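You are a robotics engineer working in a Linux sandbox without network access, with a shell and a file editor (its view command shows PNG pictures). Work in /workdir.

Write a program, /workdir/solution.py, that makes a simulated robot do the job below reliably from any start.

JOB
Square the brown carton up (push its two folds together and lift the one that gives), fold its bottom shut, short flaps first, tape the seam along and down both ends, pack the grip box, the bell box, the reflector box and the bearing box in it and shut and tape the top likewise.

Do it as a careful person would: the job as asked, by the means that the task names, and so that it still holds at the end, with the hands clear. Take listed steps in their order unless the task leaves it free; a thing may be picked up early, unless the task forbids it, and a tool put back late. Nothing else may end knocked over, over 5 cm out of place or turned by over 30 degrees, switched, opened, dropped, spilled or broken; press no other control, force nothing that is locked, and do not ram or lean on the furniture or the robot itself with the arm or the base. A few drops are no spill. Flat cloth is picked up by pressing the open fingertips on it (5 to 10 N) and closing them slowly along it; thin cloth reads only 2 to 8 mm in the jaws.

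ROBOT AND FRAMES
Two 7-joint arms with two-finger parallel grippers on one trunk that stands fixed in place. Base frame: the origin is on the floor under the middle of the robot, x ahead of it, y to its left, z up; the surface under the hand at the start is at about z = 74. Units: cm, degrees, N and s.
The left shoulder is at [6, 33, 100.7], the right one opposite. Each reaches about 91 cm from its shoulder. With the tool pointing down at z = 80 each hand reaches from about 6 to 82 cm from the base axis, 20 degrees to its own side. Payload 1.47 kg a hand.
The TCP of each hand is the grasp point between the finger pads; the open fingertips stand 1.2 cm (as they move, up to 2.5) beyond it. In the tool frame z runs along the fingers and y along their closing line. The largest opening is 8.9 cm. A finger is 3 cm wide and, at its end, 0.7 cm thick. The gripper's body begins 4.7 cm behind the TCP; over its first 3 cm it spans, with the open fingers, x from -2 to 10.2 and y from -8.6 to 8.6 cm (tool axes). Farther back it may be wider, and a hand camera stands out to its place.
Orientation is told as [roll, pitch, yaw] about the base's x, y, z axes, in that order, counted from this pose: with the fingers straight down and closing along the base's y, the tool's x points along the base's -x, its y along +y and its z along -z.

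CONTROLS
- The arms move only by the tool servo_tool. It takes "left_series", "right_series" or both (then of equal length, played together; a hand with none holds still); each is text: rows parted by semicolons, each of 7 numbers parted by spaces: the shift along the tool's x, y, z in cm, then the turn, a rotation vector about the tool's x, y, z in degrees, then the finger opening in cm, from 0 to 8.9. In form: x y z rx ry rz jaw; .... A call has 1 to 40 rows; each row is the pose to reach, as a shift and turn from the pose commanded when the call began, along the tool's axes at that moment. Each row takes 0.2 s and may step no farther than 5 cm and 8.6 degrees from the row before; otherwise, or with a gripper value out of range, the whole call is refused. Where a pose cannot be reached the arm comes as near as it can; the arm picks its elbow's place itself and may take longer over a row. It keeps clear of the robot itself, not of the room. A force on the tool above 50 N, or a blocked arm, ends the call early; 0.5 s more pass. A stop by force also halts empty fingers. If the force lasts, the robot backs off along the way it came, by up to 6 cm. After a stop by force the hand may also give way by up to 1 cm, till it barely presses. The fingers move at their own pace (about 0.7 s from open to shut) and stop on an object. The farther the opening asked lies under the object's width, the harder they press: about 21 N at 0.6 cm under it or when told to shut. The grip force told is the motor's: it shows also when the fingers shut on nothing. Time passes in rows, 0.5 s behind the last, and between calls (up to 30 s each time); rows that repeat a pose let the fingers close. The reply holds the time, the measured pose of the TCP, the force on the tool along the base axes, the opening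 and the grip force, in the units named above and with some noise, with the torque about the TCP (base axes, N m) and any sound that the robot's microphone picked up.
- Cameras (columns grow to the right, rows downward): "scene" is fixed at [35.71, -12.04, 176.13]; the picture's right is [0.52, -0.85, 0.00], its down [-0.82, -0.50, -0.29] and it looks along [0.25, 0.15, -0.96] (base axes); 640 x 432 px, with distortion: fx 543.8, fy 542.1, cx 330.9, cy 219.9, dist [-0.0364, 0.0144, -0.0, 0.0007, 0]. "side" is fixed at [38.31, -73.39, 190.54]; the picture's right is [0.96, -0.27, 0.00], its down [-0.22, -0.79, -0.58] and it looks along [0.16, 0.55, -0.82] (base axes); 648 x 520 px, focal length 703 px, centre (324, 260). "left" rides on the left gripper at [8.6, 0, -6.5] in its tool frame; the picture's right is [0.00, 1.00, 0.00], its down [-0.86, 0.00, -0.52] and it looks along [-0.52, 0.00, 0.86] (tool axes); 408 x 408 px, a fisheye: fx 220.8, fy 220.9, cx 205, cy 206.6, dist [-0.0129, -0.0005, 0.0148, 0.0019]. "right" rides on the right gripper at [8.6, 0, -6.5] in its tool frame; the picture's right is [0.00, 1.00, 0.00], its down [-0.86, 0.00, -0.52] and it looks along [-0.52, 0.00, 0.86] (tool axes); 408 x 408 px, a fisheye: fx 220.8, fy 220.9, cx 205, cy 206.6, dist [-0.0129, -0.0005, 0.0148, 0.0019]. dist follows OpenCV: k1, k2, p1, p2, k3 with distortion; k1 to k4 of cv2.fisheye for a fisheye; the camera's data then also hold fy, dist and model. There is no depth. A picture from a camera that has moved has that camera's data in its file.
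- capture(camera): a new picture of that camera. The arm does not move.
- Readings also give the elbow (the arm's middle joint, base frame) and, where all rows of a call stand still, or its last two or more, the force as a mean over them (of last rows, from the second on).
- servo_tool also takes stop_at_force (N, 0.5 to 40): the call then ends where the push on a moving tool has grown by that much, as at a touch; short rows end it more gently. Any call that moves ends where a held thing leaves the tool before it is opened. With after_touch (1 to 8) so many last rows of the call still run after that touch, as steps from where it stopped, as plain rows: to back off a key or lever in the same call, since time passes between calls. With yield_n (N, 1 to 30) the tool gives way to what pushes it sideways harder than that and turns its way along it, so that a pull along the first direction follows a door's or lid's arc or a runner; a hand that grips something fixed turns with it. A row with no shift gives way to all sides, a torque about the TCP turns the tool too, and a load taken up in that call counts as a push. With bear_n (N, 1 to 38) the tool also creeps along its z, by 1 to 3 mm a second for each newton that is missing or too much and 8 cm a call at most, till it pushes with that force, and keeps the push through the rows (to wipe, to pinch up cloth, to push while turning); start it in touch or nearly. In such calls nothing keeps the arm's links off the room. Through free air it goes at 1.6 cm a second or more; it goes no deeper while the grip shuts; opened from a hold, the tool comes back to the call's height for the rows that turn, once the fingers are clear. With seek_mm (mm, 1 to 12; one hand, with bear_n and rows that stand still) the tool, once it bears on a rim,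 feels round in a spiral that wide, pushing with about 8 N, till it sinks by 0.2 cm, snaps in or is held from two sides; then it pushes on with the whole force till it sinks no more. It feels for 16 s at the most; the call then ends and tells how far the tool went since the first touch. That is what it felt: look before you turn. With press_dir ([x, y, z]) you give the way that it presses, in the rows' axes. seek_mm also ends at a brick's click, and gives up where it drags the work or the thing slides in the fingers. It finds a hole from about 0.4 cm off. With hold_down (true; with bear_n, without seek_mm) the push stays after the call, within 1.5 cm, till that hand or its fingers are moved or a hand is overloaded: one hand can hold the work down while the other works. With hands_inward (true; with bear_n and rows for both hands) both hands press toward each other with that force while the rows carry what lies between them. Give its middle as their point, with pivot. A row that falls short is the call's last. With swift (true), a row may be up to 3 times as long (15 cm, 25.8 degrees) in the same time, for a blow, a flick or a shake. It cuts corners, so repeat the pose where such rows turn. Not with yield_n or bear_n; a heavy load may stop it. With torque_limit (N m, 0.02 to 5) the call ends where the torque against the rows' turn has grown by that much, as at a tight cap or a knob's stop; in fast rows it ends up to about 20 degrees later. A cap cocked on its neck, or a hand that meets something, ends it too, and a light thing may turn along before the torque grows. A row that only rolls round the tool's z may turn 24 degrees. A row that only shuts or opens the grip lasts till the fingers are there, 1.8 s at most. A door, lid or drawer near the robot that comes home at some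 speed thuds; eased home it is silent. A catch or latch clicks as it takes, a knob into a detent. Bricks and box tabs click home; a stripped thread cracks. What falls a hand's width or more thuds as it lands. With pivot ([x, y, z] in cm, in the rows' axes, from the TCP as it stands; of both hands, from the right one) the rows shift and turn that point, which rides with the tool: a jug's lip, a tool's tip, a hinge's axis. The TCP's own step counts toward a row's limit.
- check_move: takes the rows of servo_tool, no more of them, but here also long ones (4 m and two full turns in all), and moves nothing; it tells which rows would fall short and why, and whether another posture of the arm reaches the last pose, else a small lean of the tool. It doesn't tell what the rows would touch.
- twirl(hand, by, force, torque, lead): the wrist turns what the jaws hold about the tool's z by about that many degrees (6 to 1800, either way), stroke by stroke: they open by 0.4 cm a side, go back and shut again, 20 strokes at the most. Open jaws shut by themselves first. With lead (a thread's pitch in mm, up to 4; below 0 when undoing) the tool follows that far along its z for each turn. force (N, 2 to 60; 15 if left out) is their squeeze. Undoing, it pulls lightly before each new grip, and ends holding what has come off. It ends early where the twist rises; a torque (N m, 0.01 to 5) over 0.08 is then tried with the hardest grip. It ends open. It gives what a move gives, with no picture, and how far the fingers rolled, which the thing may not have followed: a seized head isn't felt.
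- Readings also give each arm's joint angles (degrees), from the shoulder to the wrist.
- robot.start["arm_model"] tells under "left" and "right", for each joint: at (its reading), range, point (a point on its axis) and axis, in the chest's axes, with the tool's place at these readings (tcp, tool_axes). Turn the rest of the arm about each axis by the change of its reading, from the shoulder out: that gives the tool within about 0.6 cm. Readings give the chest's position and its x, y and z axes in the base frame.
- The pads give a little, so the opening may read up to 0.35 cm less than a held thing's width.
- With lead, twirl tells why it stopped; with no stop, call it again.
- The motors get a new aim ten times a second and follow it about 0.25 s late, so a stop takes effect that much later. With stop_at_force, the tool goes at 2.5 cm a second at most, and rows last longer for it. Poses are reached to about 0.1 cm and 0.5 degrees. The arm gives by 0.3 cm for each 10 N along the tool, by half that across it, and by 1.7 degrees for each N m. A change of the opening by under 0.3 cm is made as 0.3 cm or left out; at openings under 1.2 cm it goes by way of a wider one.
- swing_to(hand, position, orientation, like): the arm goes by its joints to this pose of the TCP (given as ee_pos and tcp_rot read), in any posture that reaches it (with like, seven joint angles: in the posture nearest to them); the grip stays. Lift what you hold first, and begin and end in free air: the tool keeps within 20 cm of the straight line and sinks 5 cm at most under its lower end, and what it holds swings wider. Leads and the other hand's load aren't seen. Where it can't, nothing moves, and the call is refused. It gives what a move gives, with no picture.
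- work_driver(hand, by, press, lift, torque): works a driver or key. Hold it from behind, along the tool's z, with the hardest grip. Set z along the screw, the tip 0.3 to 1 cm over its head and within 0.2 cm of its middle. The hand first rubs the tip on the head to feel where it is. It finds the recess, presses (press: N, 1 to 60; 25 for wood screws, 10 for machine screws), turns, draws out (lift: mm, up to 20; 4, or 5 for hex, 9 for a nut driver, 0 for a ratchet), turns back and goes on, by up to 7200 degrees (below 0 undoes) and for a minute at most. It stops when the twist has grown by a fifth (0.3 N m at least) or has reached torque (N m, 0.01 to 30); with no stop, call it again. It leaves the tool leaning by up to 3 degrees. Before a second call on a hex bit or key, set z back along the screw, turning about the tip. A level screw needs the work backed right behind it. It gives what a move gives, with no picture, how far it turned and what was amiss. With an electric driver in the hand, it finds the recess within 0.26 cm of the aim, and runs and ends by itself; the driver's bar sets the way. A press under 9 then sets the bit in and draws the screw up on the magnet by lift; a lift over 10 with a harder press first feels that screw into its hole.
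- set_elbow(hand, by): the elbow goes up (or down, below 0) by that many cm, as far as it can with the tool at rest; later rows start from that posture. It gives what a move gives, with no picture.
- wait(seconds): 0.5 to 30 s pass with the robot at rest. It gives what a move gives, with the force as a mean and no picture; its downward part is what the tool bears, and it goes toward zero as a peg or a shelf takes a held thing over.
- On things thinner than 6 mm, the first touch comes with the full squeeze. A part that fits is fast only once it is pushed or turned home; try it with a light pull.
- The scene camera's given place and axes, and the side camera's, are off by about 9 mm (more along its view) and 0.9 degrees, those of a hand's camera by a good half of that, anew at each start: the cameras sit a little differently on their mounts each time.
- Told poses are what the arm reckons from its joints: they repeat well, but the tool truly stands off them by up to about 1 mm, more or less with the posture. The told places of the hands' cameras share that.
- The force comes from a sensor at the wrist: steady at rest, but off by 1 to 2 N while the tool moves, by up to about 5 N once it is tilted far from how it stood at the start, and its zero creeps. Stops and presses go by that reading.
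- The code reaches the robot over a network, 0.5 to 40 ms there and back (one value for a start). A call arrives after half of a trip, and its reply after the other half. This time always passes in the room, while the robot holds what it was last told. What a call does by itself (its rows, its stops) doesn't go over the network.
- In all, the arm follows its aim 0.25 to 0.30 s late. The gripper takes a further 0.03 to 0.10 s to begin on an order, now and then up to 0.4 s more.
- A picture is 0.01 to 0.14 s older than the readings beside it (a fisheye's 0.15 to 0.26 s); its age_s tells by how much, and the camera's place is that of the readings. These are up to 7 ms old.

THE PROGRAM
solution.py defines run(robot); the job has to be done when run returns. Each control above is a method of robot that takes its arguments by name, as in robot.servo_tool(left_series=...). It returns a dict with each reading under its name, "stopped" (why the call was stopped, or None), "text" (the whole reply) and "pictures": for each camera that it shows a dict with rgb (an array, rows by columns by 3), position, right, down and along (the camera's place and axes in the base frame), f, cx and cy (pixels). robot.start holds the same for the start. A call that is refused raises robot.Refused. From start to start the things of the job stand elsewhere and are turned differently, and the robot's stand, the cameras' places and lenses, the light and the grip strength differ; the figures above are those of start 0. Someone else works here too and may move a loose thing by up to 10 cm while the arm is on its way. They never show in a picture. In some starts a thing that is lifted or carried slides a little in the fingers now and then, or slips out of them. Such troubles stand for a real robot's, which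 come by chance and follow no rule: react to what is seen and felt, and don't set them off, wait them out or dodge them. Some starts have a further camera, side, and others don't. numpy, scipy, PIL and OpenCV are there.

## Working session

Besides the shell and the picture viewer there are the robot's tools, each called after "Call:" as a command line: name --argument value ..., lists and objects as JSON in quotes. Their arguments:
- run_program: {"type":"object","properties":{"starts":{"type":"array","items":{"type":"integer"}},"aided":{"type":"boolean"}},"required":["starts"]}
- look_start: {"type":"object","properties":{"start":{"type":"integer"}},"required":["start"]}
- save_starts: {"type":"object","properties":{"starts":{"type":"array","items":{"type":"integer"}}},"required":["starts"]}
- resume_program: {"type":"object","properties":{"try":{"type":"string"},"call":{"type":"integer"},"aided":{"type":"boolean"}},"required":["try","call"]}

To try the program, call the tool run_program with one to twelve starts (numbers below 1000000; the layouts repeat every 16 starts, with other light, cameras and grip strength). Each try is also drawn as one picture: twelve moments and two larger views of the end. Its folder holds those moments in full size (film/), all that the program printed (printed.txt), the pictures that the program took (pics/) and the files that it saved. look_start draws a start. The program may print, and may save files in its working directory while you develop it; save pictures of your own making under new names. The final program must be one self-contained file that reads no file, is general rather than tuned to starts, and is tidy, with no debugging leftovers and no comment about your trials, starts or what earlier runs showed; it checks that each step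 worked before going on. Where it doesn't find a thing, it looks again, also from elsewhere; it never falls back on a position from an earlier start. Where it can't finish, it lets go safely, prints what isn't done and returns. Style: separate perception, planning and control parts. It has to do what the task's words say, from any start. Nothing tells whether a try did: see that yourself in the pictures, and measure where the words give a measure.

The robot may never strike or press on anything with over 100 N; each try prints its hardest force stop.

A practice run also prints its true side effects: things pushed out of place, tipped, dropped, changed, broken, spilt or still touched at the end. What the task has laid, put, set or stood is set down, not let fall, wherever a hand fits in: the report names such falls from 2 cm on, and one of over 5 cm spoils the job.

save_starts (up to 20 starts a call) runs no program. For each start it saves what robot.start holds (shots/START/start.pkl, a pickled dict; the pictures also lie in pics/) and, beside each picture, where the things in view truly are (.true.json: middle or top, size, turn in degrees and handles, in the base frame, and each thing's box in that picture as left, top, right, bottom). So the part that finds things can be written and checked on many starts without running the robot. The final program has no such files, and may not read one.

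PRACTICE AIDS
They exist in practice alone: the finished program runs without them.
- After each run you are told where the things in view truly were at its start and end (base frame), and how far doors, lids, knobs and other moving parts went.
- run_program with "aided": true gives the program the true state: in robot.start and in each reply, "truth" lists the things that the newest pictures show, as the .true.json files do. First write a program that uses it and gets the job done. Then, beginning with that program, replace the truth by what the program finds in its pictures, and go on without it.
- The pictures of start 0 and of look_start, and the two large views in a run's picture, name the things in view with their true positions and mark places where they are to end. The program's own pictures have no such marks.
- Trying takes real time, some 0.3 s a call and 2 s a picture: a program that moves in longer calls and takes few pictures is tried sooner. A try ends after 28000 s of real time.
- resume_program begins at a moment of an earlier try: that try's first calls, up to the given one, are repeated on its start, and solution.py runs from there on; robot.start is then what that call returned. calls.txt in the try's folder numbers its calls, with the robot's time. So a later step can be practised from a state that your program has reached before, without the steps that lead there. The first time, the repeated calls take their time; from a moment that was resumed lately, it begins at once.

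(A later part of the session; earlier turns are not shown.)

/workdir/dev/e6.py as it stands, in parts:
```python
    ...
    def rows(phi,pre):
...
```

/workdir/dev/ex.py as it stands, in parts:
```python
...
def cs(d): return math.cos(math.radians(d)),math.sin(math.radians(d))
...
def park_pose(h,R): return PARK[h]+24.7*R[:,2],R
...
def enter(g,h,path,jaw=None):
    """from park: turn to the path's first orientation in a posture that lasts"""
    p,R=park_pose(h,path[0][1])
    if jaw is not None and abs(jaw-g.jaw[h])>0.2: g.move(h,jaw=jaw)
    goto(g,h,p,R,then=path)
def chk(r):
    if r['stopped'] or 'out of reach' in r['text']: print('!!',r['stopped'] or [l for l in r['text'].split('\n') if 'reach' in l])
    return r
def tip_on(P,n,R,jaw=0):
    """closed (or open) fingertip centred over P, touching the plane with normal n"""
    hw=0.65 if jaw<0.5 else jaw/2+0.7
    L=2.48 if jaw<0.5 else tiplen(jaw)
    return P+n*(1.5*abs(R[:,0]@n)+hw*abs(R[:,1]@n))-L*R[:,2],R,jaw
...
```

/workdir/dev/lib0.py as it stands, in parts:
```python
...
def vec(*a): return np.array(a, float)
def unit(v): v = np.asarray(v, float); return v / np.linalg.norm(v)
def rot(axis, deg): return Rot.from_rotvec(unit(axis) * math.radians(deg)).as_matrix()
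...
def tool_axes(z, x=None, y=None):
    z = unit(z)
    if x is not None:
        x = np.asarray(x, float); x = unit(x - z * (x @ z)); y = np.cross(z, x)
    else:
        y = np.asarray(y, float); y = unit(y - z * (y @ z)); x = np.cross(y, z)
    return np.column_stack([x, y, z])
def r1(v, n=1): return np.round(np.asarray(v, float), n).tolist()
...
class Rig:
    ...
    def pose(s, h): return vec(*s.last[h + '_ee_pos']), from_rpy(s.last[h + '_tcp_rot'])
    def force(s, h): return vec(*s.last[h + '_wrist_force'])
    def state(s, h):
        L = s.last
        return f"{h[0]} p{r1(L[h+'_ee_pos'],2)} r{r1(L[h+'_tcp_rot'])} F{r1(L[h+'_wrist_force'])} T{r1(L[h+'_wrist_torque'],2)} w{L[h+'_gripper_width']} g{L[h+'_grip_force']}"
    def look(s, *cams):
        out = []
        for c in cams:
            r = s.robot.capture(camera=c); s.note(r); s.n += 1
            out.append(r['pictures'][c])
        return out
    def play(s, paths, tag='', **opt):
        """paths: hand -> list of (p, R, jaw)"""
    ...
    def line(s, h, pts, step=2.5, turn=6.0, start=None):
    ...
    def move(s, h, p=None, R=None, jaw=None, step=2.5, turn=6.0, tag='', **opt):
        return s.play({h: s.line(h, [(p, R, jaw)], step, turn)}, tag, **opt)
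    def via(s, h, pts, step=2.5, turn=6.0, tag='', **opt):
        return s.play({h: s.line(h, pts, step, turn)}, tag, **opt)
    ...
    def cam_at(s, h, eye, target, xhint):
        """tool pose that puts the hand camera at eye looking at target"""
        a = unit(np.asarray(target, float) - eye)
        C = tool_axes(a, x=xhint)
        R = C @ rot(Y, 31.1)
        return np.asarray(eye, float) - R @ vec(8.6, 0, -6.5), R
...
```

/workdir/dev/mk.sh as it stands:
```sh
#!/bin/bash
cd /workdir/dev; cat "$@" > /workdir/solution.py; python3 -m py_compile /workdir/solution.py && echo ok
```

```bash
cd /workdir/dev
cat > tp.py <<'EOF'
def heard(g): return [l for l in g.last['text'].split('\n') if l and not l.startswith(('left_','right_','chest','clock','stops so')) and 'joints allow' not in l]
GAM=25; GEX=4.6
class TP:
    def __init__(s,g,c,U):
        s.g=g; s.U=U; s.S=np.cross(U,Z); s.top=c+Z*5.1; s.Q=rot(Y,GAM); s.RG=vec(23.1-GEX,3.3,0.2); s.RO=s.Q.T@s.RG; s.zero()
    def zero(s): s.F0=s.g.force('right'); s.T0=vec(*s.g.last['right_wrist_torque'])
    def gp(s,a,b,theta,side=0):
        R=tool_axes(s.S,x=-s.U*cs(theta)[0]-Z*cs(theta)[1])@s.Q; return s.top+a*s.U+b*Z+side*s.S-R@s.RO,R,0
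    def hold(s,tpos,up):
        R=tool_axes(-Z*cs(50)[0]-s.U*cs(50)[1],x=-s.U)
        return tip_on(s.top+s.U*tpos+Z*up,Z,R,5.5)
    def rep(s,tag):
        g=s.g; p,R=g.pose('right'); q=p+R@s.RO-s.top; B=np.array([s.U,s.S,Z])
        print(tag,'rol',r1(B@q,2),'Fr',r1(B@(g.force('right')-s.F0)),'T',round((vec(*g.last['right_wrist_torque'])-s.T0)@s.S,2),'w',g.last['right_gripper_width'],'Fl',r1(g.force('left')[2]),*heard(g))
    def r(s,pts,**k):
        g=s.g; p,R=g.cmd['left']
        return chk(g.play({'right':g.line('right',pts,**k),'left':[(p,R,g.jaw['left'])]}))
    def l(s,pts,**k):
        g=s.g; p,R=g.cmd['right']
        return chk(g.play({'left':g.line('left',pts,**k),'right':[(p,R,g.jaw['right'])]}))
EOF
cat > e16.py <<'EOF'
def run(robot):
    g = Rig(robot); g.verbose=False
    T=TP(g,vec(58.3,-20.58,85.9),unit(vec(-0.92,0.39,0))); gp,hold,rep=T.gp,T.hold,T.rep
    ex=rot(Z,-2)@X; ey=np.cross(Z,ex); H=vec(60.3,-51.5,77.1)-9.15*ex-1.5*ey+GEX*ex
    Ga=tool_axes(-Z,x=ex); Ra=Ga@T.Q
    Gb=tool_axes(np.cross(-ex,Z),x=ex*cs(35)[0]-Z*cs(35)[1])
    foot=vec(T.RG[0],T.RG[1],3.1); P=H+Ga@foot
    w=Rot.from_matrix(Ga.T@Gb).as_rotvec(); rows=[]
    for s in np.linspace(0,0.75,17)[1:]:
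        G=Ga@Rot.from_rotvec(w*s).as_matrix(); tilt=math.acos(-G[2,2])
        rows.append((P+Z*(1.2*math.sin(tilt)-0.2)-G@foot,G@T.Q,0))
    path=[(H-12*Ra[:,2],Ra),(H,Ra)]+rows[3::4]+[gp(-10,8,60),gp(-13.5,-4.5,88),gp(0,1.2,60)]
    enter(g,'right',path,5)
    g.via('right',[(H-12*Ra[:,2],Ra)],step=4)
    g.move('right',H,step=1.5); g.move('right',jaw=0); print(g.state('right'))
    g.look('right')
    chk(g.play({'right':rows})); print(g.state('right'))
    g.move('right',g.cmd['right'][0]+16*Z,step=1.5)
    chk(g.via('right',[gp(-10,8,50,-12),gp(-13.5,4,85)],step=2,turn=4))
    g.look('right','side','scene'); print(g.state('right'),g.last['right_joint angles'])
    p,R=g.pose('right'); t=g.truth['red tape gun']; G=R@T.Q.T
    print('centre in gun axes',G.T@(vec(*t['centre'])-p),'handle',G.T@(vec(*t['handles'][0])-p))
    enter(g,'left',[hold(3,8),hold(3,0)],5.5)
    chk(g.via('left',[hold(3,12),hold(3,4.5)],step=3))
    chk(g.via('left',[hold(3,-1.6)],step=0.5))
    T.r([gp(-13.5,-5,85)]*3,step=1.5); T.zero()
    for a in (-11.2,-10.8,-10.5,-10.2,-9.9):
        T.r([gp(a,-5,85)]*3,step=0.5); rep('in %.1f'%a)
    for b in (-4.5,-4,-3.5,-3,-2.5,-2,-1.5,-1):
        T.r([gp(-9.9,b,85)]*2,step=0.5); rep('  up %.1f'%b)
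    for a,b in ((-9.9,-0.4),(-9.9,0.2),(-9.9,0.6),(-9.7,0.85),(-9,0.9),(-3,0.9)):
        T.r([gp(a,b,85)]*2,step=0.5); rep('corner %.1f %.1f'%(a,b))
    T.l([hold(3,1),hold(12,6),park_pose('left',hold(0,0)[1])],step=2.5); rep('left off')
    for a,b,th in ((0,0.7,65),(4,0.4,50),(8.5,0.2,40)):
        T.r([gp(a,b,th)]*2,step=0.7,turn=3); rep('top %.1f %.1f %d'%(a,b,th))
    print(g.last['right_joint angles'])
    g.look('side','scene')
    for th in (40,30,20):
        p0,Rc=g.cmd['right']; p,R,_=gp(11.5,-3.5,th)
        d=Rc.T@(p-p0); w=Rot.from_matrix(Rc.T@R).as_rotvec(degrees=True)
        print(th,robot.check_move(right_series=' '.join(f'{v:.2f}' for v in (*d,*w,0)))['text'][:400])
EOF
./mk.sh lib0.py kin.py ex.py tp.py e16.py
```

```text
ok
```

Call:
resume_program --try "021_start14" --call 146 --aided true

```text
start 14: the program ran to its end; ended at 349 s after 46 calls; force stops 0; side effects: tape gun is still touched; picture: runs/027_start14/film.png
truly, at the start (base frame, cm): grip box middle [65.0, 16.5, 75.9], turned -90.0 degrees; brown carton inside top [54.2, -13.0, 81.3], turned -90.0 degrees; bell box middle [52.0, 16.5, 76.4], turned -90.0 degrees; reflector box middle [52.0, 7.2, 75.7], turned -90.0 degrees; bearing box middle [64.5, 7.2, 75.9], turned -90.0 degrees; brown carton front bottom flap middle [50.1, -13.0, 74.2], turned to 0.0 degrees (shut 90.0, open 0.0); brown carton left bottom flap middle [50.5, -10.0, 74.8], turned to 0.0 degrees (shut 90.0, open 0.0); brown carton back bottom flap middle [50.1, -27.0, 75.1], turned to 0.0 degrees (shut 90.0, open 0.0); brown carton left wall middle [58.5, -10.0, 74.8], turned to 2.0 degrees (shut 90.0, open 0.0); brown carton right bottom flap middle [50.5, -30.0, 74.4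], turned to -0.0 degrees (shut 90.0, open 0.0); brown carton back wall middle [58.5, -27.0, 75.1], turned to 178.0 degrees (shut 90.0, open 0.0); brown carton right wall middle [58.5, -30.0, 74.4], turned to 2.0 degrees (shut 90.0, open 0.0); brown carton left top flap middle [66.4, -10.0, 74.8], turned to 0.0 degrees (shut 90.0, open 0.0); brown carton front top flap middle [66.8, -13.0, 74.2], turned to 0.0 degrees (shut 90.0, open 0.0); brown carton back top flap middle [66.8, -27.0, 75.1], turned to 0.0 degrees (shut 90.0, open 0.0); black spares tray middle [59.5, 12.0, 74.7], turned -90.0 degrees
truly, at the end (base frame, cm): brown carton middle [55.5, -27.2, 85.9], turned -23.0 degrees; grip box middle [65.0, 16.5, 75.9], turned -90.0 degrees; brown carton inside top [58.2, -20.6, 90.1], turned -23.0 degrees; bell box middle [52.0, 16.5, 76.4], turned -90.0 degrees; reflector box middle [52.0, 7.2, 75.7], turned -90.0 degrees; bearing box middle [64.5, 7.2, 75.9], turned -90.0 degrees; red tape gun middle [43.8, -14.4, 104.6], turned -23.0 degrees; brown carton left bottom flap middle [52.2, -18.1, 90.3], turned to 90.0 degrees (shut 90.0, open 0.0); brown carton left wall middle [48.9, -16.7, 85.9], turned to 89.4 degrees (shut 90.0, open 0.0); brown carton front bottom flap middle [56.8, -23.9, 90.7], turned to 90.3 degrees (shut 90.0, open 0.0); brown carton back bottom flap middle [59.7, -17.3, 90.7], turned to 90.3 degrees (shut 90.0, open 0.0); brown carton back wall middle [61.1, -14.0, 85.9], turned to 90.6 degrees (shut 90.0, open 0.0); brown carton left top flap middle [48.9, -16.7, 77.9], turned to 0.0 degrees (shut 90.0, open 0.0); brown carton right bottom flap middle [64.5, -23.1, 89.7], turned to 100.0 degrees (shut 90.0, open 0.0); brown carton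 front top flap middle [55.5, -27.1, 77.5], turned to 1.0 degrees (shut 90.0, open 0.0); brown carton back top flap middle [61.1, -14.0, 77.5], turned to 0.2 degrees (shut 90.0, open 0.0)
truly, parts that move: brown carton front bottom flap turns from 90 (shut) to 0 (open) degrees: 0 at the start, 0 to 90.4 on the way, 90.3 at the end; brown carton left bottom flap turns from 90 (shut) to 0 (open) degrees: 0 at the start, 0 to 90.4 on the way, 90 at the end; brown carton back bottom flap turns from 90 (shut) to 0 (open) degrees: 0 at the start, 0 to 90.4 on the way, 90.3 at the end; brown carton left wall turns from 90 (shut) to 0 (open) degrees: 2 at the start, 2 to 89.4 on the way, 89.4 at the end; brown carton right bottom flap turns from 90 (shut) to 0 (open) degrees: -0 at the start, -0 to 100 on the way, 100 at the end; brown carton back wall turns from 90 (shut) to 0 (open) degrees: 178 at the start, 90.6 to 178 on the way, 90.6 at the end; brown carton right wall turns from 90 (shut) to 0 (open) degrees: 2 at the start, 2 to 89.4 on the way, 89.4 at the end; brown carton left top flap turns from 90 (shut) to 0 (open) degrees: 0 at the start, 0 to 0 on the way, 0 at the end
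.1
r p[72.14, -26.66, 113.67] r[-12.5, -64.5, 78.4] F[-1.1, 1.4, -4.0] T[-0.01, 0.0, -0.23] w2.2 g20.5 [-15.0, 22.1, 4.5, 82.2, 66.5, 70.8, 76.8]
centre in gun axes [ 4.65928803 -1.8124794   0.24910526] handle [-4.74295526 -0.08107845  0.24062778]
[14] 299.4 swing  l p[53.41, 28.62, 114.07] r[0.2, 49.8, 157.1] F[0.2, 0.0, -0.3] T[-0.03, -0.01, -0.01] w5.48 g0.0 [-0.7, -30.3, 1.8, 137.3, 36.6, 30.2, -46.6] 
in -11.2 rol [-11.53, -0.06, -4.96] Fr [-2.1, -0.1, 0.0] T -0.42 w 2.2 Fl 15.2
in -10.8 rol [-11.35, -0.15, -5.06] Fr [-3.1, -0.5, 0.1] T -0.64 w 2.2 Fl 15.1
in -10.5 rol [-11.23, -0.17, -5.01] Fr [-4.5, 0.3, -0.3] T -0.83 w 2.24 Fl 15.3
in -10.2 rol [-11.07, -0.13, -4.97] Fr [-5.3, 0.2, -0.3] T -0.98 w 2.29 Fl 15.4
in -9.9 rol [-10.81, -0.09, -4.95] Fr [-5.5, 0.5, 0.1] T -1.03 w 2.31 Fl 15.2
  up -4.5 rol [-10.74, -0.14, -4.53] Fr [-5.2, 0.1, -0.4] T -0.98 w 2.31 Fl 15.2 heard: rip
  up -4.0 rol [-10.67, -0.2, -4.04] Fr [-5.2, -0.1, 0.2] T -0.88 w 2.31 Fl 15.3
  up -3.5 rol [-10.65, -0.19, -3.51] Fr [-4.5, -0.1, -0.1] T -0.9 w 2.31 Fl 15.1 heard: rip
  up -3.0 rol [-10.67, -0.19, -3.03] Fr [-4.9, 0.1, -0.5] T -0.94 w 2.31 Fl 15.3
  up -2.5 rol [-10.66, -0.1, -2.53] Fr [-5.1, -0.2, -0.4] T -0.86 w 2.31 Fl 15.3
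  up -2.0 rol [-10.66, -0.16, -2.05] Fr [-5.2, 0.1, -0.4] T -0.96 w 2.31 Fl 15.2
  up -1.5 rol [-10.63, -0.15, -1.51] Fr [-5.2, 0.3, -0.2] T -0.95 w 2.31 Fl 15.3 heard: rip
  up -1.0 rol [-10.63, -0.15, -1.05] Fr [-4.7, -0.3, -0.2] T -0.93 w 2.31 Fl 15.3
corner -9.9 -0.4 rol [-10.62, -0.14, -0.45] Fr [-4.6, -0.2, 0.2] T -0.9 w 2.35 Fl 15.2
corner -9.9 0.2 rol [-10.42, -0.05, 0.37] Fr [-3.3, -0.2, 2.4] T -0.56 w 2.31 Fl 15.1 heard: rip
corner -9.9 0.6 rol [-10.35, -0.03, 0.73] Fr [-3.3, -0.2, 2.8] T -0.65 w 2.24 Fl 15.1
corner -9.7 0.8 rol [-10.11, -0.03, 1.0] Fr [-3.0, -0.1, 2.5] T -0.55 w 2.24 Fl 15.1
corner -9.0 0.9 rol [-8.95, 0.18, 1.28] Fr [-0.9, 0.1, 7.2] T -0.03 w 2.2 Fl 14.9
corner -3.0 0.9 rol [-3.01, 0.04, 1.28] Fr [-1.1, 0.2, 7.5] T -0.04 w 2.2 Fl 14.9 heard: rip, rip
left off rol [-3.06, 0.09, 1.26] Fr [0.2, 0.4, 7.6] T 0.2 w 2.2 Fl -0.3
top 0.0 0.7 65 rol [-0.59, 0.05, 1.2] Fr [-0.4, -0.3, 7.5] T -0.42 w 2.2 Fl -0.3 heard: rip
top 4.0 0.4 50 rol [3.41, 0.03, 1.04] Fr [0.0, -0.4, 7.4] T -0.61 w 2.24 Fl -0.3 heard: rip, rip
top 8.5 0.2 40 rol [7.91, 0.11, 0.9] Fr [-0.3, -0.4, 7.0] T -0.76 w 2.24 Fl -0.2 heard: rip, rip
[1.0, -55.8, 23.2, 167.8, 115.1, 39.3, 17.4]
40 every row is in reach
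30 every row is in reach
20 every row is in reach
```

```bash
cd /workdir/dev; tail -6 ../runs/027_start14/calls.txt
cat > e17.py <<'EOF'
def run(robot):
    g = Rig(robot); g.verbose=False
    T=TP(g,vec(58.3,-20.58,85.9),unit(vec(-0.92,0.39,0))); gp,hold,rep=T.gp,T.hold,T.rep
    g.cmd['right']=gp(8.5,0.2,40)[:2]; g.jaw={'left':5.5,'right':0}
    T.F0=vec(-1.1,1.4,-4.0); T.T0=0*T.F0
    D=unit(T.S*cs(20)[0]+T.U*cs(20)[1])
    def hold2(up):
        R=tool_axes(-Z*cs(45)[0]-D*cs(45)[1],x=-D)
        return tip_on(T.top-2*T.U+T.S*1+Z*up,Z,R,5.5)
    T.l([park_pose('left',hold2(0)[1]),hold2(10),hold2(2)],step=3); rep('over')
    T.l([hold2(-1.0)]*3,step=0.5); rep('held')
    for a,b,th in ((9.5,0.3,35),(10.2,0.3,30),(10.5,0.1,27),(10.7,-0.3,25),(10.75,-0.8,22),(10.8,-1.5,20),(10.8,-2.5,20),(10.8,-3.5,20),(10.8,-4.5,20),(10.8,-5.2,20)):
        T.r([gp(a,b,th)]*2,step=0.4,turn=2); rep('last %.1f %.1f %d'%(a,b,th))
    print(g.last['right_joint angles'])
    g.look('side','scene','left')
    T.r([gp(13,-5.2,22),gp(14,4,40)],step=1,turn=3); rep('off')
    g.look('side','scene')
    T.r([gp(6,10,50,-25)],step=2,turn=3); rep('away')
    T.l([hold2(6)],step=2)
    for e,nm in ((T.top+T.U*24+Z*14+T.S*3,'near'),):
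        p,R=g.cam_at('left',e,T.top+T.U*9-Z*2,Z)
        T.l([(p+8*Z,R),(p,R)],step=3); g.look('left')
    g.look('side','scene')
EOF
./mk.sh lib0.py kin.py ex.py tp.py e17.py
```

```text
187 348.8 s servo_tool
188 348.9 s capture
189 348.9 s capture
190 349.0 s check_move
191 349.0 s check_move
192 349.1 s check_move
ok
```

Call:
resume_program --try "027_start14" --call 189 --aided true

```text
start 14: the program ran to its end; ended at 383 s after 24 calls; force stops 0; side effects: tape gun is still touched; picture: runs/028_start14/film.png
truly, at the start (base frame, cm): grip box middle [65.0, 16.5, 75.9], turned -90.0 degrees; brown carton inside top [54.2, -13.0, 81.3], turned -90.0 degrees; bell box middle [52.0, 16.5, 76.4], turned -90.0 degrees; reflector box middle [52.0, 7.2, 75.7], turned -90.0 degrees; bearing box middle [64.5, 7.2, 75.9], turned -90.0 degrees; brown carton front bottom flap middle [50.1, -13.0, 74.2], turned to 0.0 degrees (shut 90.0, open 0.0); brown carton left bottom flap middle [50.5, -10.0, 74.8], turned to 0.0 degrees (shut 90.0, open 0.0); brown carton back bottom flap middle [50.1, -27.0, 75.1], turned to 0.0 degrees (shut 90.0, open 0.0); brown carton left wall middle [58.5, -10.0, 74.8], turned to 2.0 degrees (shut 90.0, open 0.0); brown carton right bottom flap middle [50.5, -30.0, 74.4], turned to -0.0 degrees (shut 90.0, open 0.0); brown carton back wall middle [58.5, -27.0, 75.1], turned to 178.0 degrees (shut 90.0, open 0.0); brown carton right wall middle [58.5, -30.0, 74.4], turned to 2.0 degrees (shut 90.0, open 0.0); brown carton left top flap middle [66.4, -10.0, 74.8], turned to 0.0 degrees (shut 90.0, open 0.0); brown carton front top flap middle [66.8, -13.0, 74.2], turned to 0.0 degrees (shut 90.0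, open 0.0); brown carton back top flap middle [66.8, -27.0, 75.1], turned to 0.0 degrees (shut 90.0, open 0.0); black spares tray middle [59.5, 12.0, 74.7], turned -90.0 degrees
truly, at the end (base frame, cm): brown carton middle [58.4, -28.5, 85.9], turned -22.0 degrees; grip box middle [65.0, 16.5, 75.9], turned -90.0 degrees; brown carton inside top [61.0, -21.8, 90.1], turned -22.0 degrees; bell box middle [52.0, 16.5, 76.4], turned -90.0 degrees; reflector box middle [52.0, 7.2, 75.7], turned -90.0 degrees; bearing box middle [64.5, 7.2, 75.9], turned -90.0 degrees; red tape gun middle [35.8, -12.3, 92.1], turned -25.0 degrees; brown carton left wall middle [51.6, -18.1, 85.9], turned to 89.4 degrees (shut 90.0, open 0.0); brown carton left bottom flap middle [54.9, -19.4, 90.3], turned to 90.0 degrees (shut 90.0, open 0.0); brown carton left top flap middle [51.6, -18.1, 77.9], turned to 0.0 degrees (shut 90.0, open 0.0); brown carton back bottom flap middle [62.5, -18.5, 90.7], turned to 90.4 degrees (shut 90.0, open 0.0); brown carton front bottom flap middle [59.7, -25.2, 90.7], turned to 90.3 degrees (shut 90.0, open 0.0); brown carton back wall middle [63.8, -15.2, 85.9], turned to 90.6 degrees (shut 90.0, open 0.0); brown carton right bottom flap middle [67.3, -24.3, 89.7], turned to 99.9 degrees (shut 90.0, open 0.0); brown carton front top flap middle [58.4, -28.4, 77.5], turned to 0.9 degrees (shut 90.0, open 0.0); brown carton right wall middle [70.6, -25.6, 85.9], turned to 89.4 degrees (shut 90.0, open 0.0)
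truly, parts that move: brown carton front bottom flap turns from 90 (shut) to 0 (open) degrees: 0 at the start, 0 to 90.4 on the way, 90.3 at the end; brown carton left bottom flap turns from 90 (shut) to 0 (open) degrees: 0 at the start, 0 to 91 on the way, 90 at the end; brown carton back bottom flap turns from 90 (shut) to 0 (open) degrees: 0 at the start, 0 to 90.4 on the way, 90.4 at the end; brown carton left wall turns from 90 (shut) to 0 (open) degrees: 2 at the start, 2 to 89.4 on the way, 89.4 at the end; brown carton right bottom flap turns from 90 (shut) to 0 (open) degrees: -0 at the start, -0 to 100 on the way, 99.9 at the end; brown carton back wall turns from 90 (shut) to 0 (open) degrees: 178 at the start, 90.6 to 178 on the way, 90.6 at the end; brown carton right wall turns from 90 (shut) to 0 (open) degrees: 2 at the start, 2 to 89.4 on the way, 89.4 at the end; brown carton left top flap turns from 90 (shut) to 0 (open) degrees: 0 at the start, 0 to 0 on the way, 0 at the end
over rol [7.92, 0.11, 0.88] Fr [-0.0, 0.2, 7.1] T -0.79 w 2.24 Fl 0.1
held rol [7.9, 0.09, 0.89] Fr [-0.3, 0.3, 6.9] T -0.78 w 2.24 Fl 7.7
last 9.5 0.3 35 rol [9.03, 0.05, 0.82] Fr [-0.1, -0.1, 6.9] T -0.85 w 2.24 Fl 7.8 heard: rip
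last 10.2 0.3 30 rol [9.72, -0.02, 0.76] Fr [-0.4, -0.1, 6.5] T -0.81 w 2.29 Fl 7.7
last 10.5 0.1 27 rol [10.02, -0.04, 0.67] Fr [-0.1, 0.2, 6.8] T -0.89 w 2.29 Fl 7.6
last 10.7 -0.3 25 rol [10.24, 0.09, 0.35] Fr [-0.1, 0.2, 7.0] T -1.04 w 2.31 Fl 7.8
last 10.8 -0.8 22 rol [10.27, 0.11, -0.02] Fr [0.6, 0.7, 7.8] T -1.04 w 2.4 Fl 7.7
last 10.8 -1.5 20 rol [10.4, 0.16, -0.72] Fr [0.4, 0.8, 7.5] T -1.11 w 2.55 Fl 7.6
last 10.8 -2.5 20 rol [10.28, 0.26, -1.65] Fr [-0.4, 0.7, 7.2] T -1.15 w 2.73 Fl 7.6
last 10.8 -3.5 20 rol [10.33, 0.25, -2.57] Fr [0.6, 0.5, 7.9] T -1.23 w 2.93 Fl 7.7
last 10.8 -4.5 20 rol [10.29, 0.35, -3.5] Fr [0.4, 0.8, 8.2] T -1.28 w 3.12 Fl 7.7 heard: rip
last 10.8 -5.2 20 rol [10.25, 0.38, -4.13] Fr [0.7, 1.4, 8.5] T -1.4 w 3.28 Fl 7.7
[36.6, -46.1, 0.2, 181.6, 169.0, 39.4, -66.2]
!! ["right hand out of reach, approached as far as the arm can: row 4 (row 4: the arm would meet the robot's body; short by 1.0 cm and 1.0 degrees)"]
off rol [12.63, -0.03, -4.19] Fr [0.3, 0.5, 5.1] T -0.74 w 3.32 Fl 7.7 right hand out of reach, approached as far as the arm can: row 4 (row 4: the arm would meet the robot's body; short by 1.0 cm and 1.0 degrees)
!! ["right hand out of reach, approached as far as the arm can: row 1 (row 1: the arm would meet the robot's body; short by 1.9 cm and 2.0 degrees)"]
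away rol [12.65, -0.01, -4.2] Fr [0.6, 0.3, 4.7] T -0.65 w 3.32 Fl 7.7 right hand out of reach, approached as far as the arm can: row 1 (row 1: the arm would meet the robot's body; short by 1.9 cm and 2.0 degrees)
```

```bash
cd /workdir/dev
cat e7.py e8.py e9.py e10.py e13.py
```

```text
def ang(g):
    t=g.truth; c=t.get('brown carton inside')
    return f"LW={t['brown carton left wall']['now']:.0f} in={c['top']},{c['yaw']}"
def fr(g): return ' '.join(h[0]+str(r1(g.force(h))) for h in HANDS)
def run(robot):
    g = Rig(robot); g.verbose=False
    A0=vec(58.5,-3,74); u=Y.copy()
    def left(A,phi,pre=0,up=0):
        lean=np.clip(phi-52,4,46) if phi>30 else 4
        lean=np.interp(phi,[0,30,95],[4,4,45])
        R=lean_pose(-u,lean); c,s=cs(lean)
        near=A+u*(0.35*cs(min(phi,90))[1]-pre)+Z*(0.12+1.3*s+up)
        return near+0.65*(u*c-Z*s)-2.48*R[:,2],R,0
    def right(A,phi,pre=0,up=0):
        R=lean_pose(u,4); c,s=cs(phi)
        K=A-20*u+14*(-c*u+s*Z)+0.35*Z
        near=K+u*(pre-0.35*s)+Z*(up-np.interp(phi,[2,40],[0.65,1.3]))
        if phi>90: near=near-u*(-1.3*c/s)
        return near-0.65*u-2.48*R[:,2],R,0
    L=left(A0+1.2*u,2,up=14); Rr=right(A0-1.2*u,2,up=14)
    g.both([(None,None,0)],[(None,None,0)])
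    goto(g,'left',L[0],L[1]); goto(g,'right',Rr[0],Rr[1])
    g.both([left(A0+1.2*u,2)],[right(A0-1.2*u,2)],step=1.5)
    g.both([left(A0,2)],[right(A0,2)],step=0.3); print(fr(g))
    g.look('scene','side')
    for pre in (0.3,0.6,0.9,1.2):
        g.both([left(A0,2,pre)],[right(A0,2,pre)],step=0.15); print('pre',pre,fr(g),ang(g))
        g.wait(1); print('   wait',fr(g)); 
        if abs(g.force('left')[1])>22: break
    prev=(2,pre)
    def shift(phi): return A0-u*11*(1-cs(min(phi,90))[0])
    def go(a,pre,n=6):
        nonlocal prev
        ks=[(prev[0]+(a-prev[0])*k,prev[1]+(pre-prev[1])*k) for k in np.linspace(0,1,n+1)[1:]]; prev=(a,pre)
        g.play({'left':[left(shift(p),p,q) for p,q in ks],'right':[right(shift(p),p,q) for p,q in ks]})
        print('arc',a,pre,fr(g),ang(g))
    go(5,pre); go(8,pre); go(15,0.5); go(25,0.2); go(45,0.1,8); go(70,0,10); go(100,0,10)
    g.look('side')
    A=shift(100)
    for a in (80,60,45,30):
        g.via('right',[right(A,a)],step=1); print('back',a,fr(g),ang(g))
    g.move('right',g.cmd['right'][0]-2*u+8*Z); g.look('side'); g.flaps()
def run(robot):
    g = Rig(robot); g.verbose=False
    g.look('side','scene')
    A=vec(58.5,-13.4,74); u=Y.copy(); W=5.0
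    def cradle(phi,down=0.0,side=0.0):
        beta=np.interp(phi,[30,100,150],[25,25,8]); cb,sb=cs(beta); c,s=cs(phi)
        R=lean_pose(u,beta)
        K=A-20*u+14*(-c*u+s*Z)+0.7*Z-0.35*s*u
        a=W/cb if phi<90-beta else W*cb+W*sb/s*c
        if phi>110: a=max(a,3.0)
        P=K+(a+side)*u-down*Z
        return P-W/2*(u*cb+Z*sb)-tiplen(W)*R[:,2],R,W
    g.via('left',[stopper(A,u,30)],step=1)
    g.via('right',[cradle(30,-4,-2),cradle(30,0,-1)],step=1.5)
    prev=30
    def go(a,down,both=True):
        nonlocal prev
        ks=np.linspace(prev,a,max(3,int(abs(a-prev)/4)))[1:]; prev=a
        P={'right':g.line('right',[cradle(p,down) for p in ks])}
        if both: P['left']=g.line('left',[stopper(A,u,p) for p in ks])
        g.play(P); print('arc',a,fr(g),ang(g),g.last['right_gripper_width'])
    go(35,0); go(50,0); go(70,0.1); go(85,0.3); go(95,0.5)
    p,R=g.cmd['left']; g.via('left',[(p-3*R[:,2]+u,),(p+vec(0,10,18),)],step=2); print(fr(g),ang(g))
    go(110,0.5,False); go(130,0.3,False); go(150,0.2,False); go(165,0,False)
    g.look('side'); g.wait(1); print(fr(g),ang(g))
    for a in (150,135,120,105,90): go(a,-0.2,False)
    g.move('right',g.cmd['right'][0]+vec(0,-5,6)); g.look('side'); g.flaps()
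    g.wait(20); g.look('side'); g.flaps()
def run(robot):
    g = Rig(robot); g.verbose=False
    c,U,Wd,V=true_pose(g)
    U=unit(U*[1,1,0]); V=np.cross(U,Z)
    W=5.0; T=35
    def pair(c,Q,gap,az=-45):
        out={}
        d=Q@(Z*cs(az)[0]+V*cs(az)[1])
        for h,sg in (('left',1),('right',-1)):
            n=Q@U*sg
            out[h]=palm(c+n*(10.35+gap),n,d,T,W,-1)
        return out
    def play(seq,step=2.5,**o): 
        r=g.play({h:g.line(h,[q[h] for q in seq],step) for h in HANDS},**o)
        if r['stopped'] or 'out of reach' in r['text']: print('!!',r['text'][:300])
    I=np.eye(3)
    seq=[]
    c1=vec(57,-20,86.3)
    for s in np.linspace(0,1,19)[1:]:
        a=90*s; Q=rot(U,a); ca,sa=cs(a)
        low=7.35*ca+11.85*sa
        p=c+(c1-c)*s; p[2]=74+low+1.2
        seq.append(pair(p,Q,-0.5))
    g.both([(None,None,W)],[(None,None,W)])
    q=pair(c+10*Z,I,4)
    for h in HANDS: goto(g,h,*q[h][:2],then=[pair(c,I,0)[h]]+[s[h] for s in seq[2::3]])
    play([pair(c,I,2)]); g.look('scene','side')
    play([pair(c,I,0)],0.4); print(fr(g))
    play([pair(c,I,-0.5)],0.2); print(fr(g))
    play([pair(c+1.2*Z,I,-0.5)]+seq); print(fr(g),g.last['left_joint angles'],g.last['right_joint angles'])
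    true_pose(g); g.flaps()
    play([pair(p-1.2*Z,Q,-0.5)],0.2); print(fr(g))
    play([pair(p-1.2*Z,Q,2)],0.5); print(fr(g))
    play([pair(p+10*Z,Q,10)])
    c,U,Wd,V=true_pose(g); g.flaps()
    # turn by the near long flap
    U=unit(U*[1,1,0]); n=np.cross(Z,U)
    def pinch(c,a,up,jaw):
        Q=rot(Z,a); R=tool_axes(-Z,x=Q@U)
        return vec(c[0],c[1],0)+Q@n*7.18+Z*(96.3+up),R,jaw
    c2=vec(57,-20,0); A=75
    path=[pinch(c+(c2-c)*s,A*s,0,0) for s in np.linspace(0,1,14)[1:]]
    goto(g,'right',*pinch(c,0,6,4)[:2],then=path[::3])
    g.via('right',[pinch(c,0,0,4)],step=1.5); g.move('right',jaw=0); print(g.state('right'))
    g.via('right',path); print(g.state('right'))
    g.move('right',jaw=4); g.via('right',[pinch(c2,A,6,4)])
    true_pose(g); g.flaps()
def run(robot):
    g = Rig(robot); g.verbose=False
    park(g,'left','right',rise=8)
    c,U,Wd,V=true_pose(g); g.flaps()
    U=unit(U*[1,1,0]); n=np.cross(Z,U)
    def pinch(c,a,up,jaw):
        Q=rot(Z,a); R=tool_axes(-Z,x=Q@U)
        return vec(c[0],c[1],0)+Q@n*7.18+Z*(96.3+up),R,jaw
    c2=vec(58,-20,0); A=72
    path=[pinch(c+(c2-c)*s,A*s,0,0) for s in np.linspace(0,1,14)[1:]]
    enter(g,'right',[pinch(c,0,7,4)]+path[::3],4)
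    g.via('right',[pinch(c,0,7,4),pinch(c,0,0,4)],step=3); g.move('right',jaw=0); print(g.state('right'))
    g.via('right',path); print(g.state('right'))
    g.move('right',jaw=4); g.via('right',[pinch(c2,A,7,4)]); park(g,'right')
    c,U,Wd,V=true_pose(g); g.flaps()
    U=unit(U*[1,1,0]); top=vec(c[0],c[1],c[2]+4.45)
    def push(h,a,r=5.0,gap=0):
        out=U if h=='left' else -U
        ca,sa=cs(a); d=Z*ca-out*sa; nrm=out*ca+Z*sa
        P=top+out*10.0+d*r+nrm*(0.35+gap)
        lean=(30 if h=='left' else 12)
        R=tool_axes(-Z*cs(lean)[0]-out*cs(lean)[1],x=out)
        return P-2.48*R[:,2]+1.5*R[:,0],R,0
    for h in HANDS: enter(g,h,[push(h,0,12,3)]+[push(h,a) for a in (0,45,90,130)],0)
    g.both([push('left',0,12,3),push('left',0,5,1.5)],[push('right',0,12,3),push('right',0,5,1.5)],step=3); print(fr(g))
    prev=0
    def go(a):
        nonlocal prev
        ks=np.linspace(prev,a,max(3,int(abs(a-prev)/5)))[1:]; prev=a
        chk(g.play({h:g.line(h,[push(h,k) for k in ks]) for h in HANDS})); print(a,fr(g)); g.flaps()
    g.look('side','scene')
    for a in (10,30,60,90,110,130): go(a)
    g.look('side','scene')
    for a in (110,90,70): go(a)
    g.both([(g.cmd['left'][0]+10*Z,)],[(g.cmd['right'][0]+10*Z,)]); park(g,'left','right')
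    true_pose(g); g.flaps()
def shorts(g):
    g.look('scene','side')
    hinge={'left':tv(g,'left bottom flap'),'right':tv(g,'right bottom flap')}
    U=unit((hinge['left']-hinge['right'])*[1,1,0]); print(hinge,U)
    def push(h,a,r=4.8,gap=0):
        out=U if h=='left' else -U
        ca,sa=cs(a); d=Z*ca-out*sa; nrm=out*ca+Z*sa
        lean=(40 if h=='left' else -10)
        R=tool_axes(-Z*cs(lean)[0]-out*cs(lean)[1],x=-U)
        return tip_on(hinge[h]+d*r+nrm*(0.18+gap),nrm,R)
    for h in HANDS: enter(g,h,[push(h,0,10.5,1.5)]+[push(h,a) for a in (0,45,90,130)],0)
    chk(g.both([push('left',0,10.5,1.5),push('left',0,4.8,1.5)],[push('right',0,10.5,1.5),push('right',0,4.8,1.5)],step=3)); print(fr(g))
    f0={h:g.force(h) for h in HANDS}
    prev=-10
    def go(a,w=0.5):
        nonlocal prev
        ks=np.linspace(prev,a,max(3,int(abs(a-prev)/5)))[1:]; prev=a
        chk(g.play({h:g.line(h,[push(h,k) for k in ks]+[push(h,a)]*2) for h in HANDS}))
        ca,sa=cs(a); o=[]
        for h in HANDS:
            out=U if h=='left' else -U; F=g.force(h)-f0[h]
            o.append(f"n{F@(out*ca+Z*sa):.1f} r{F@(Z*ca-out*sa):.1f}")
        print(a,*o,fl(g))
    g.look('side','scene')
    for a in (0,60,100,130,143): go(a)
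    g.look('side','scene')
    g.wait(15)
    for a in (143,100,80,65): go(a)
    go(143); g.wait(30)
    for a in (143,100,80,65): go(a)
    g.both([(g.cmd['left'][0]+8*Z,)],[(g.cmd['right'][0]+8*Z,)]); park(g,'left','right')
    true_pose(g); g.flaps()
def run(robot):
    g = Rig(robot); g.verbose=False
    shorts(g)
    c,U,Wd,V=true_pose(g); U=unit(U*[1,1,0]); S=np.cross(U,Z)
    print(U,S)
    hinge={'left':tv(g,'back bottom flap'),'right':tv(g,'front bottom flap')}
    def push(h,a,r=4.8,gap=0):
        out=S if h=='left' else -S
        ca,sa=cs(a); d=Z*ca-out*sa; nrm=out*ca+Z*sa
        z=-unit(Z+out*0.9+U*(0.45 if h=='left' else 0))
        R=tool_axes(z,x=-U if h=='right' else -U)
        return tip_on(hinge[h]+d*r+nrm*(0.18+gap),nrm,R)
    for h in HANDS: enter(g,h,[push(h,0,10.5,3)]+[push(h,a) for a in (0,45,90)],0)
    chk(g.both([push('left',0,10.5,3),push('left',0,4.8,1.5)],[push('right',0,10.5,3),push('right',0,4.8,1.5)],step=3)); print(fr(g))
    f0={h:g.force(h) for h in HANDS}
    prev=-10
    def go(a,w=0.5):
        nonlocal prev
        ks=np.linspace(prev,a,max(3,int(abs(a-prev)/5)))[1:]; prev=a
        chk(g.play({h:g.line(h,[push(h,k) for k in ks]+[push(h,a)]*2) for h in HANDS}))
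        ca,sa=cs(a); o=[]
        for h in HANDS:
            out=S if h=='left' else -S; F=g.force(h)-f0[h]
            o.append(f"n{F@(out*ca+Z*sa):.1f} r{F@(Z*ca-out*sa):.1f}")
        print(a,*o,fl(g))
        return max(abs(g.force(h)-f0[h]).max() for h in HANDS)
    g.look('side','scene')
    for a in (0,10,20,30,45,60,75,90,94):
        if go(a)>12 and a<80: go(-15); return
    g.look('side','scene','left','right')
    g.wait(20)
    for a in (70,50,35): go(a)
    g.both([(g.cmd['left'][0]+8*Z,)],[(g.cmd['right'][0]+8*Z,)]); park(g,'left','right')
    true_pose(g); g.flaps()
```

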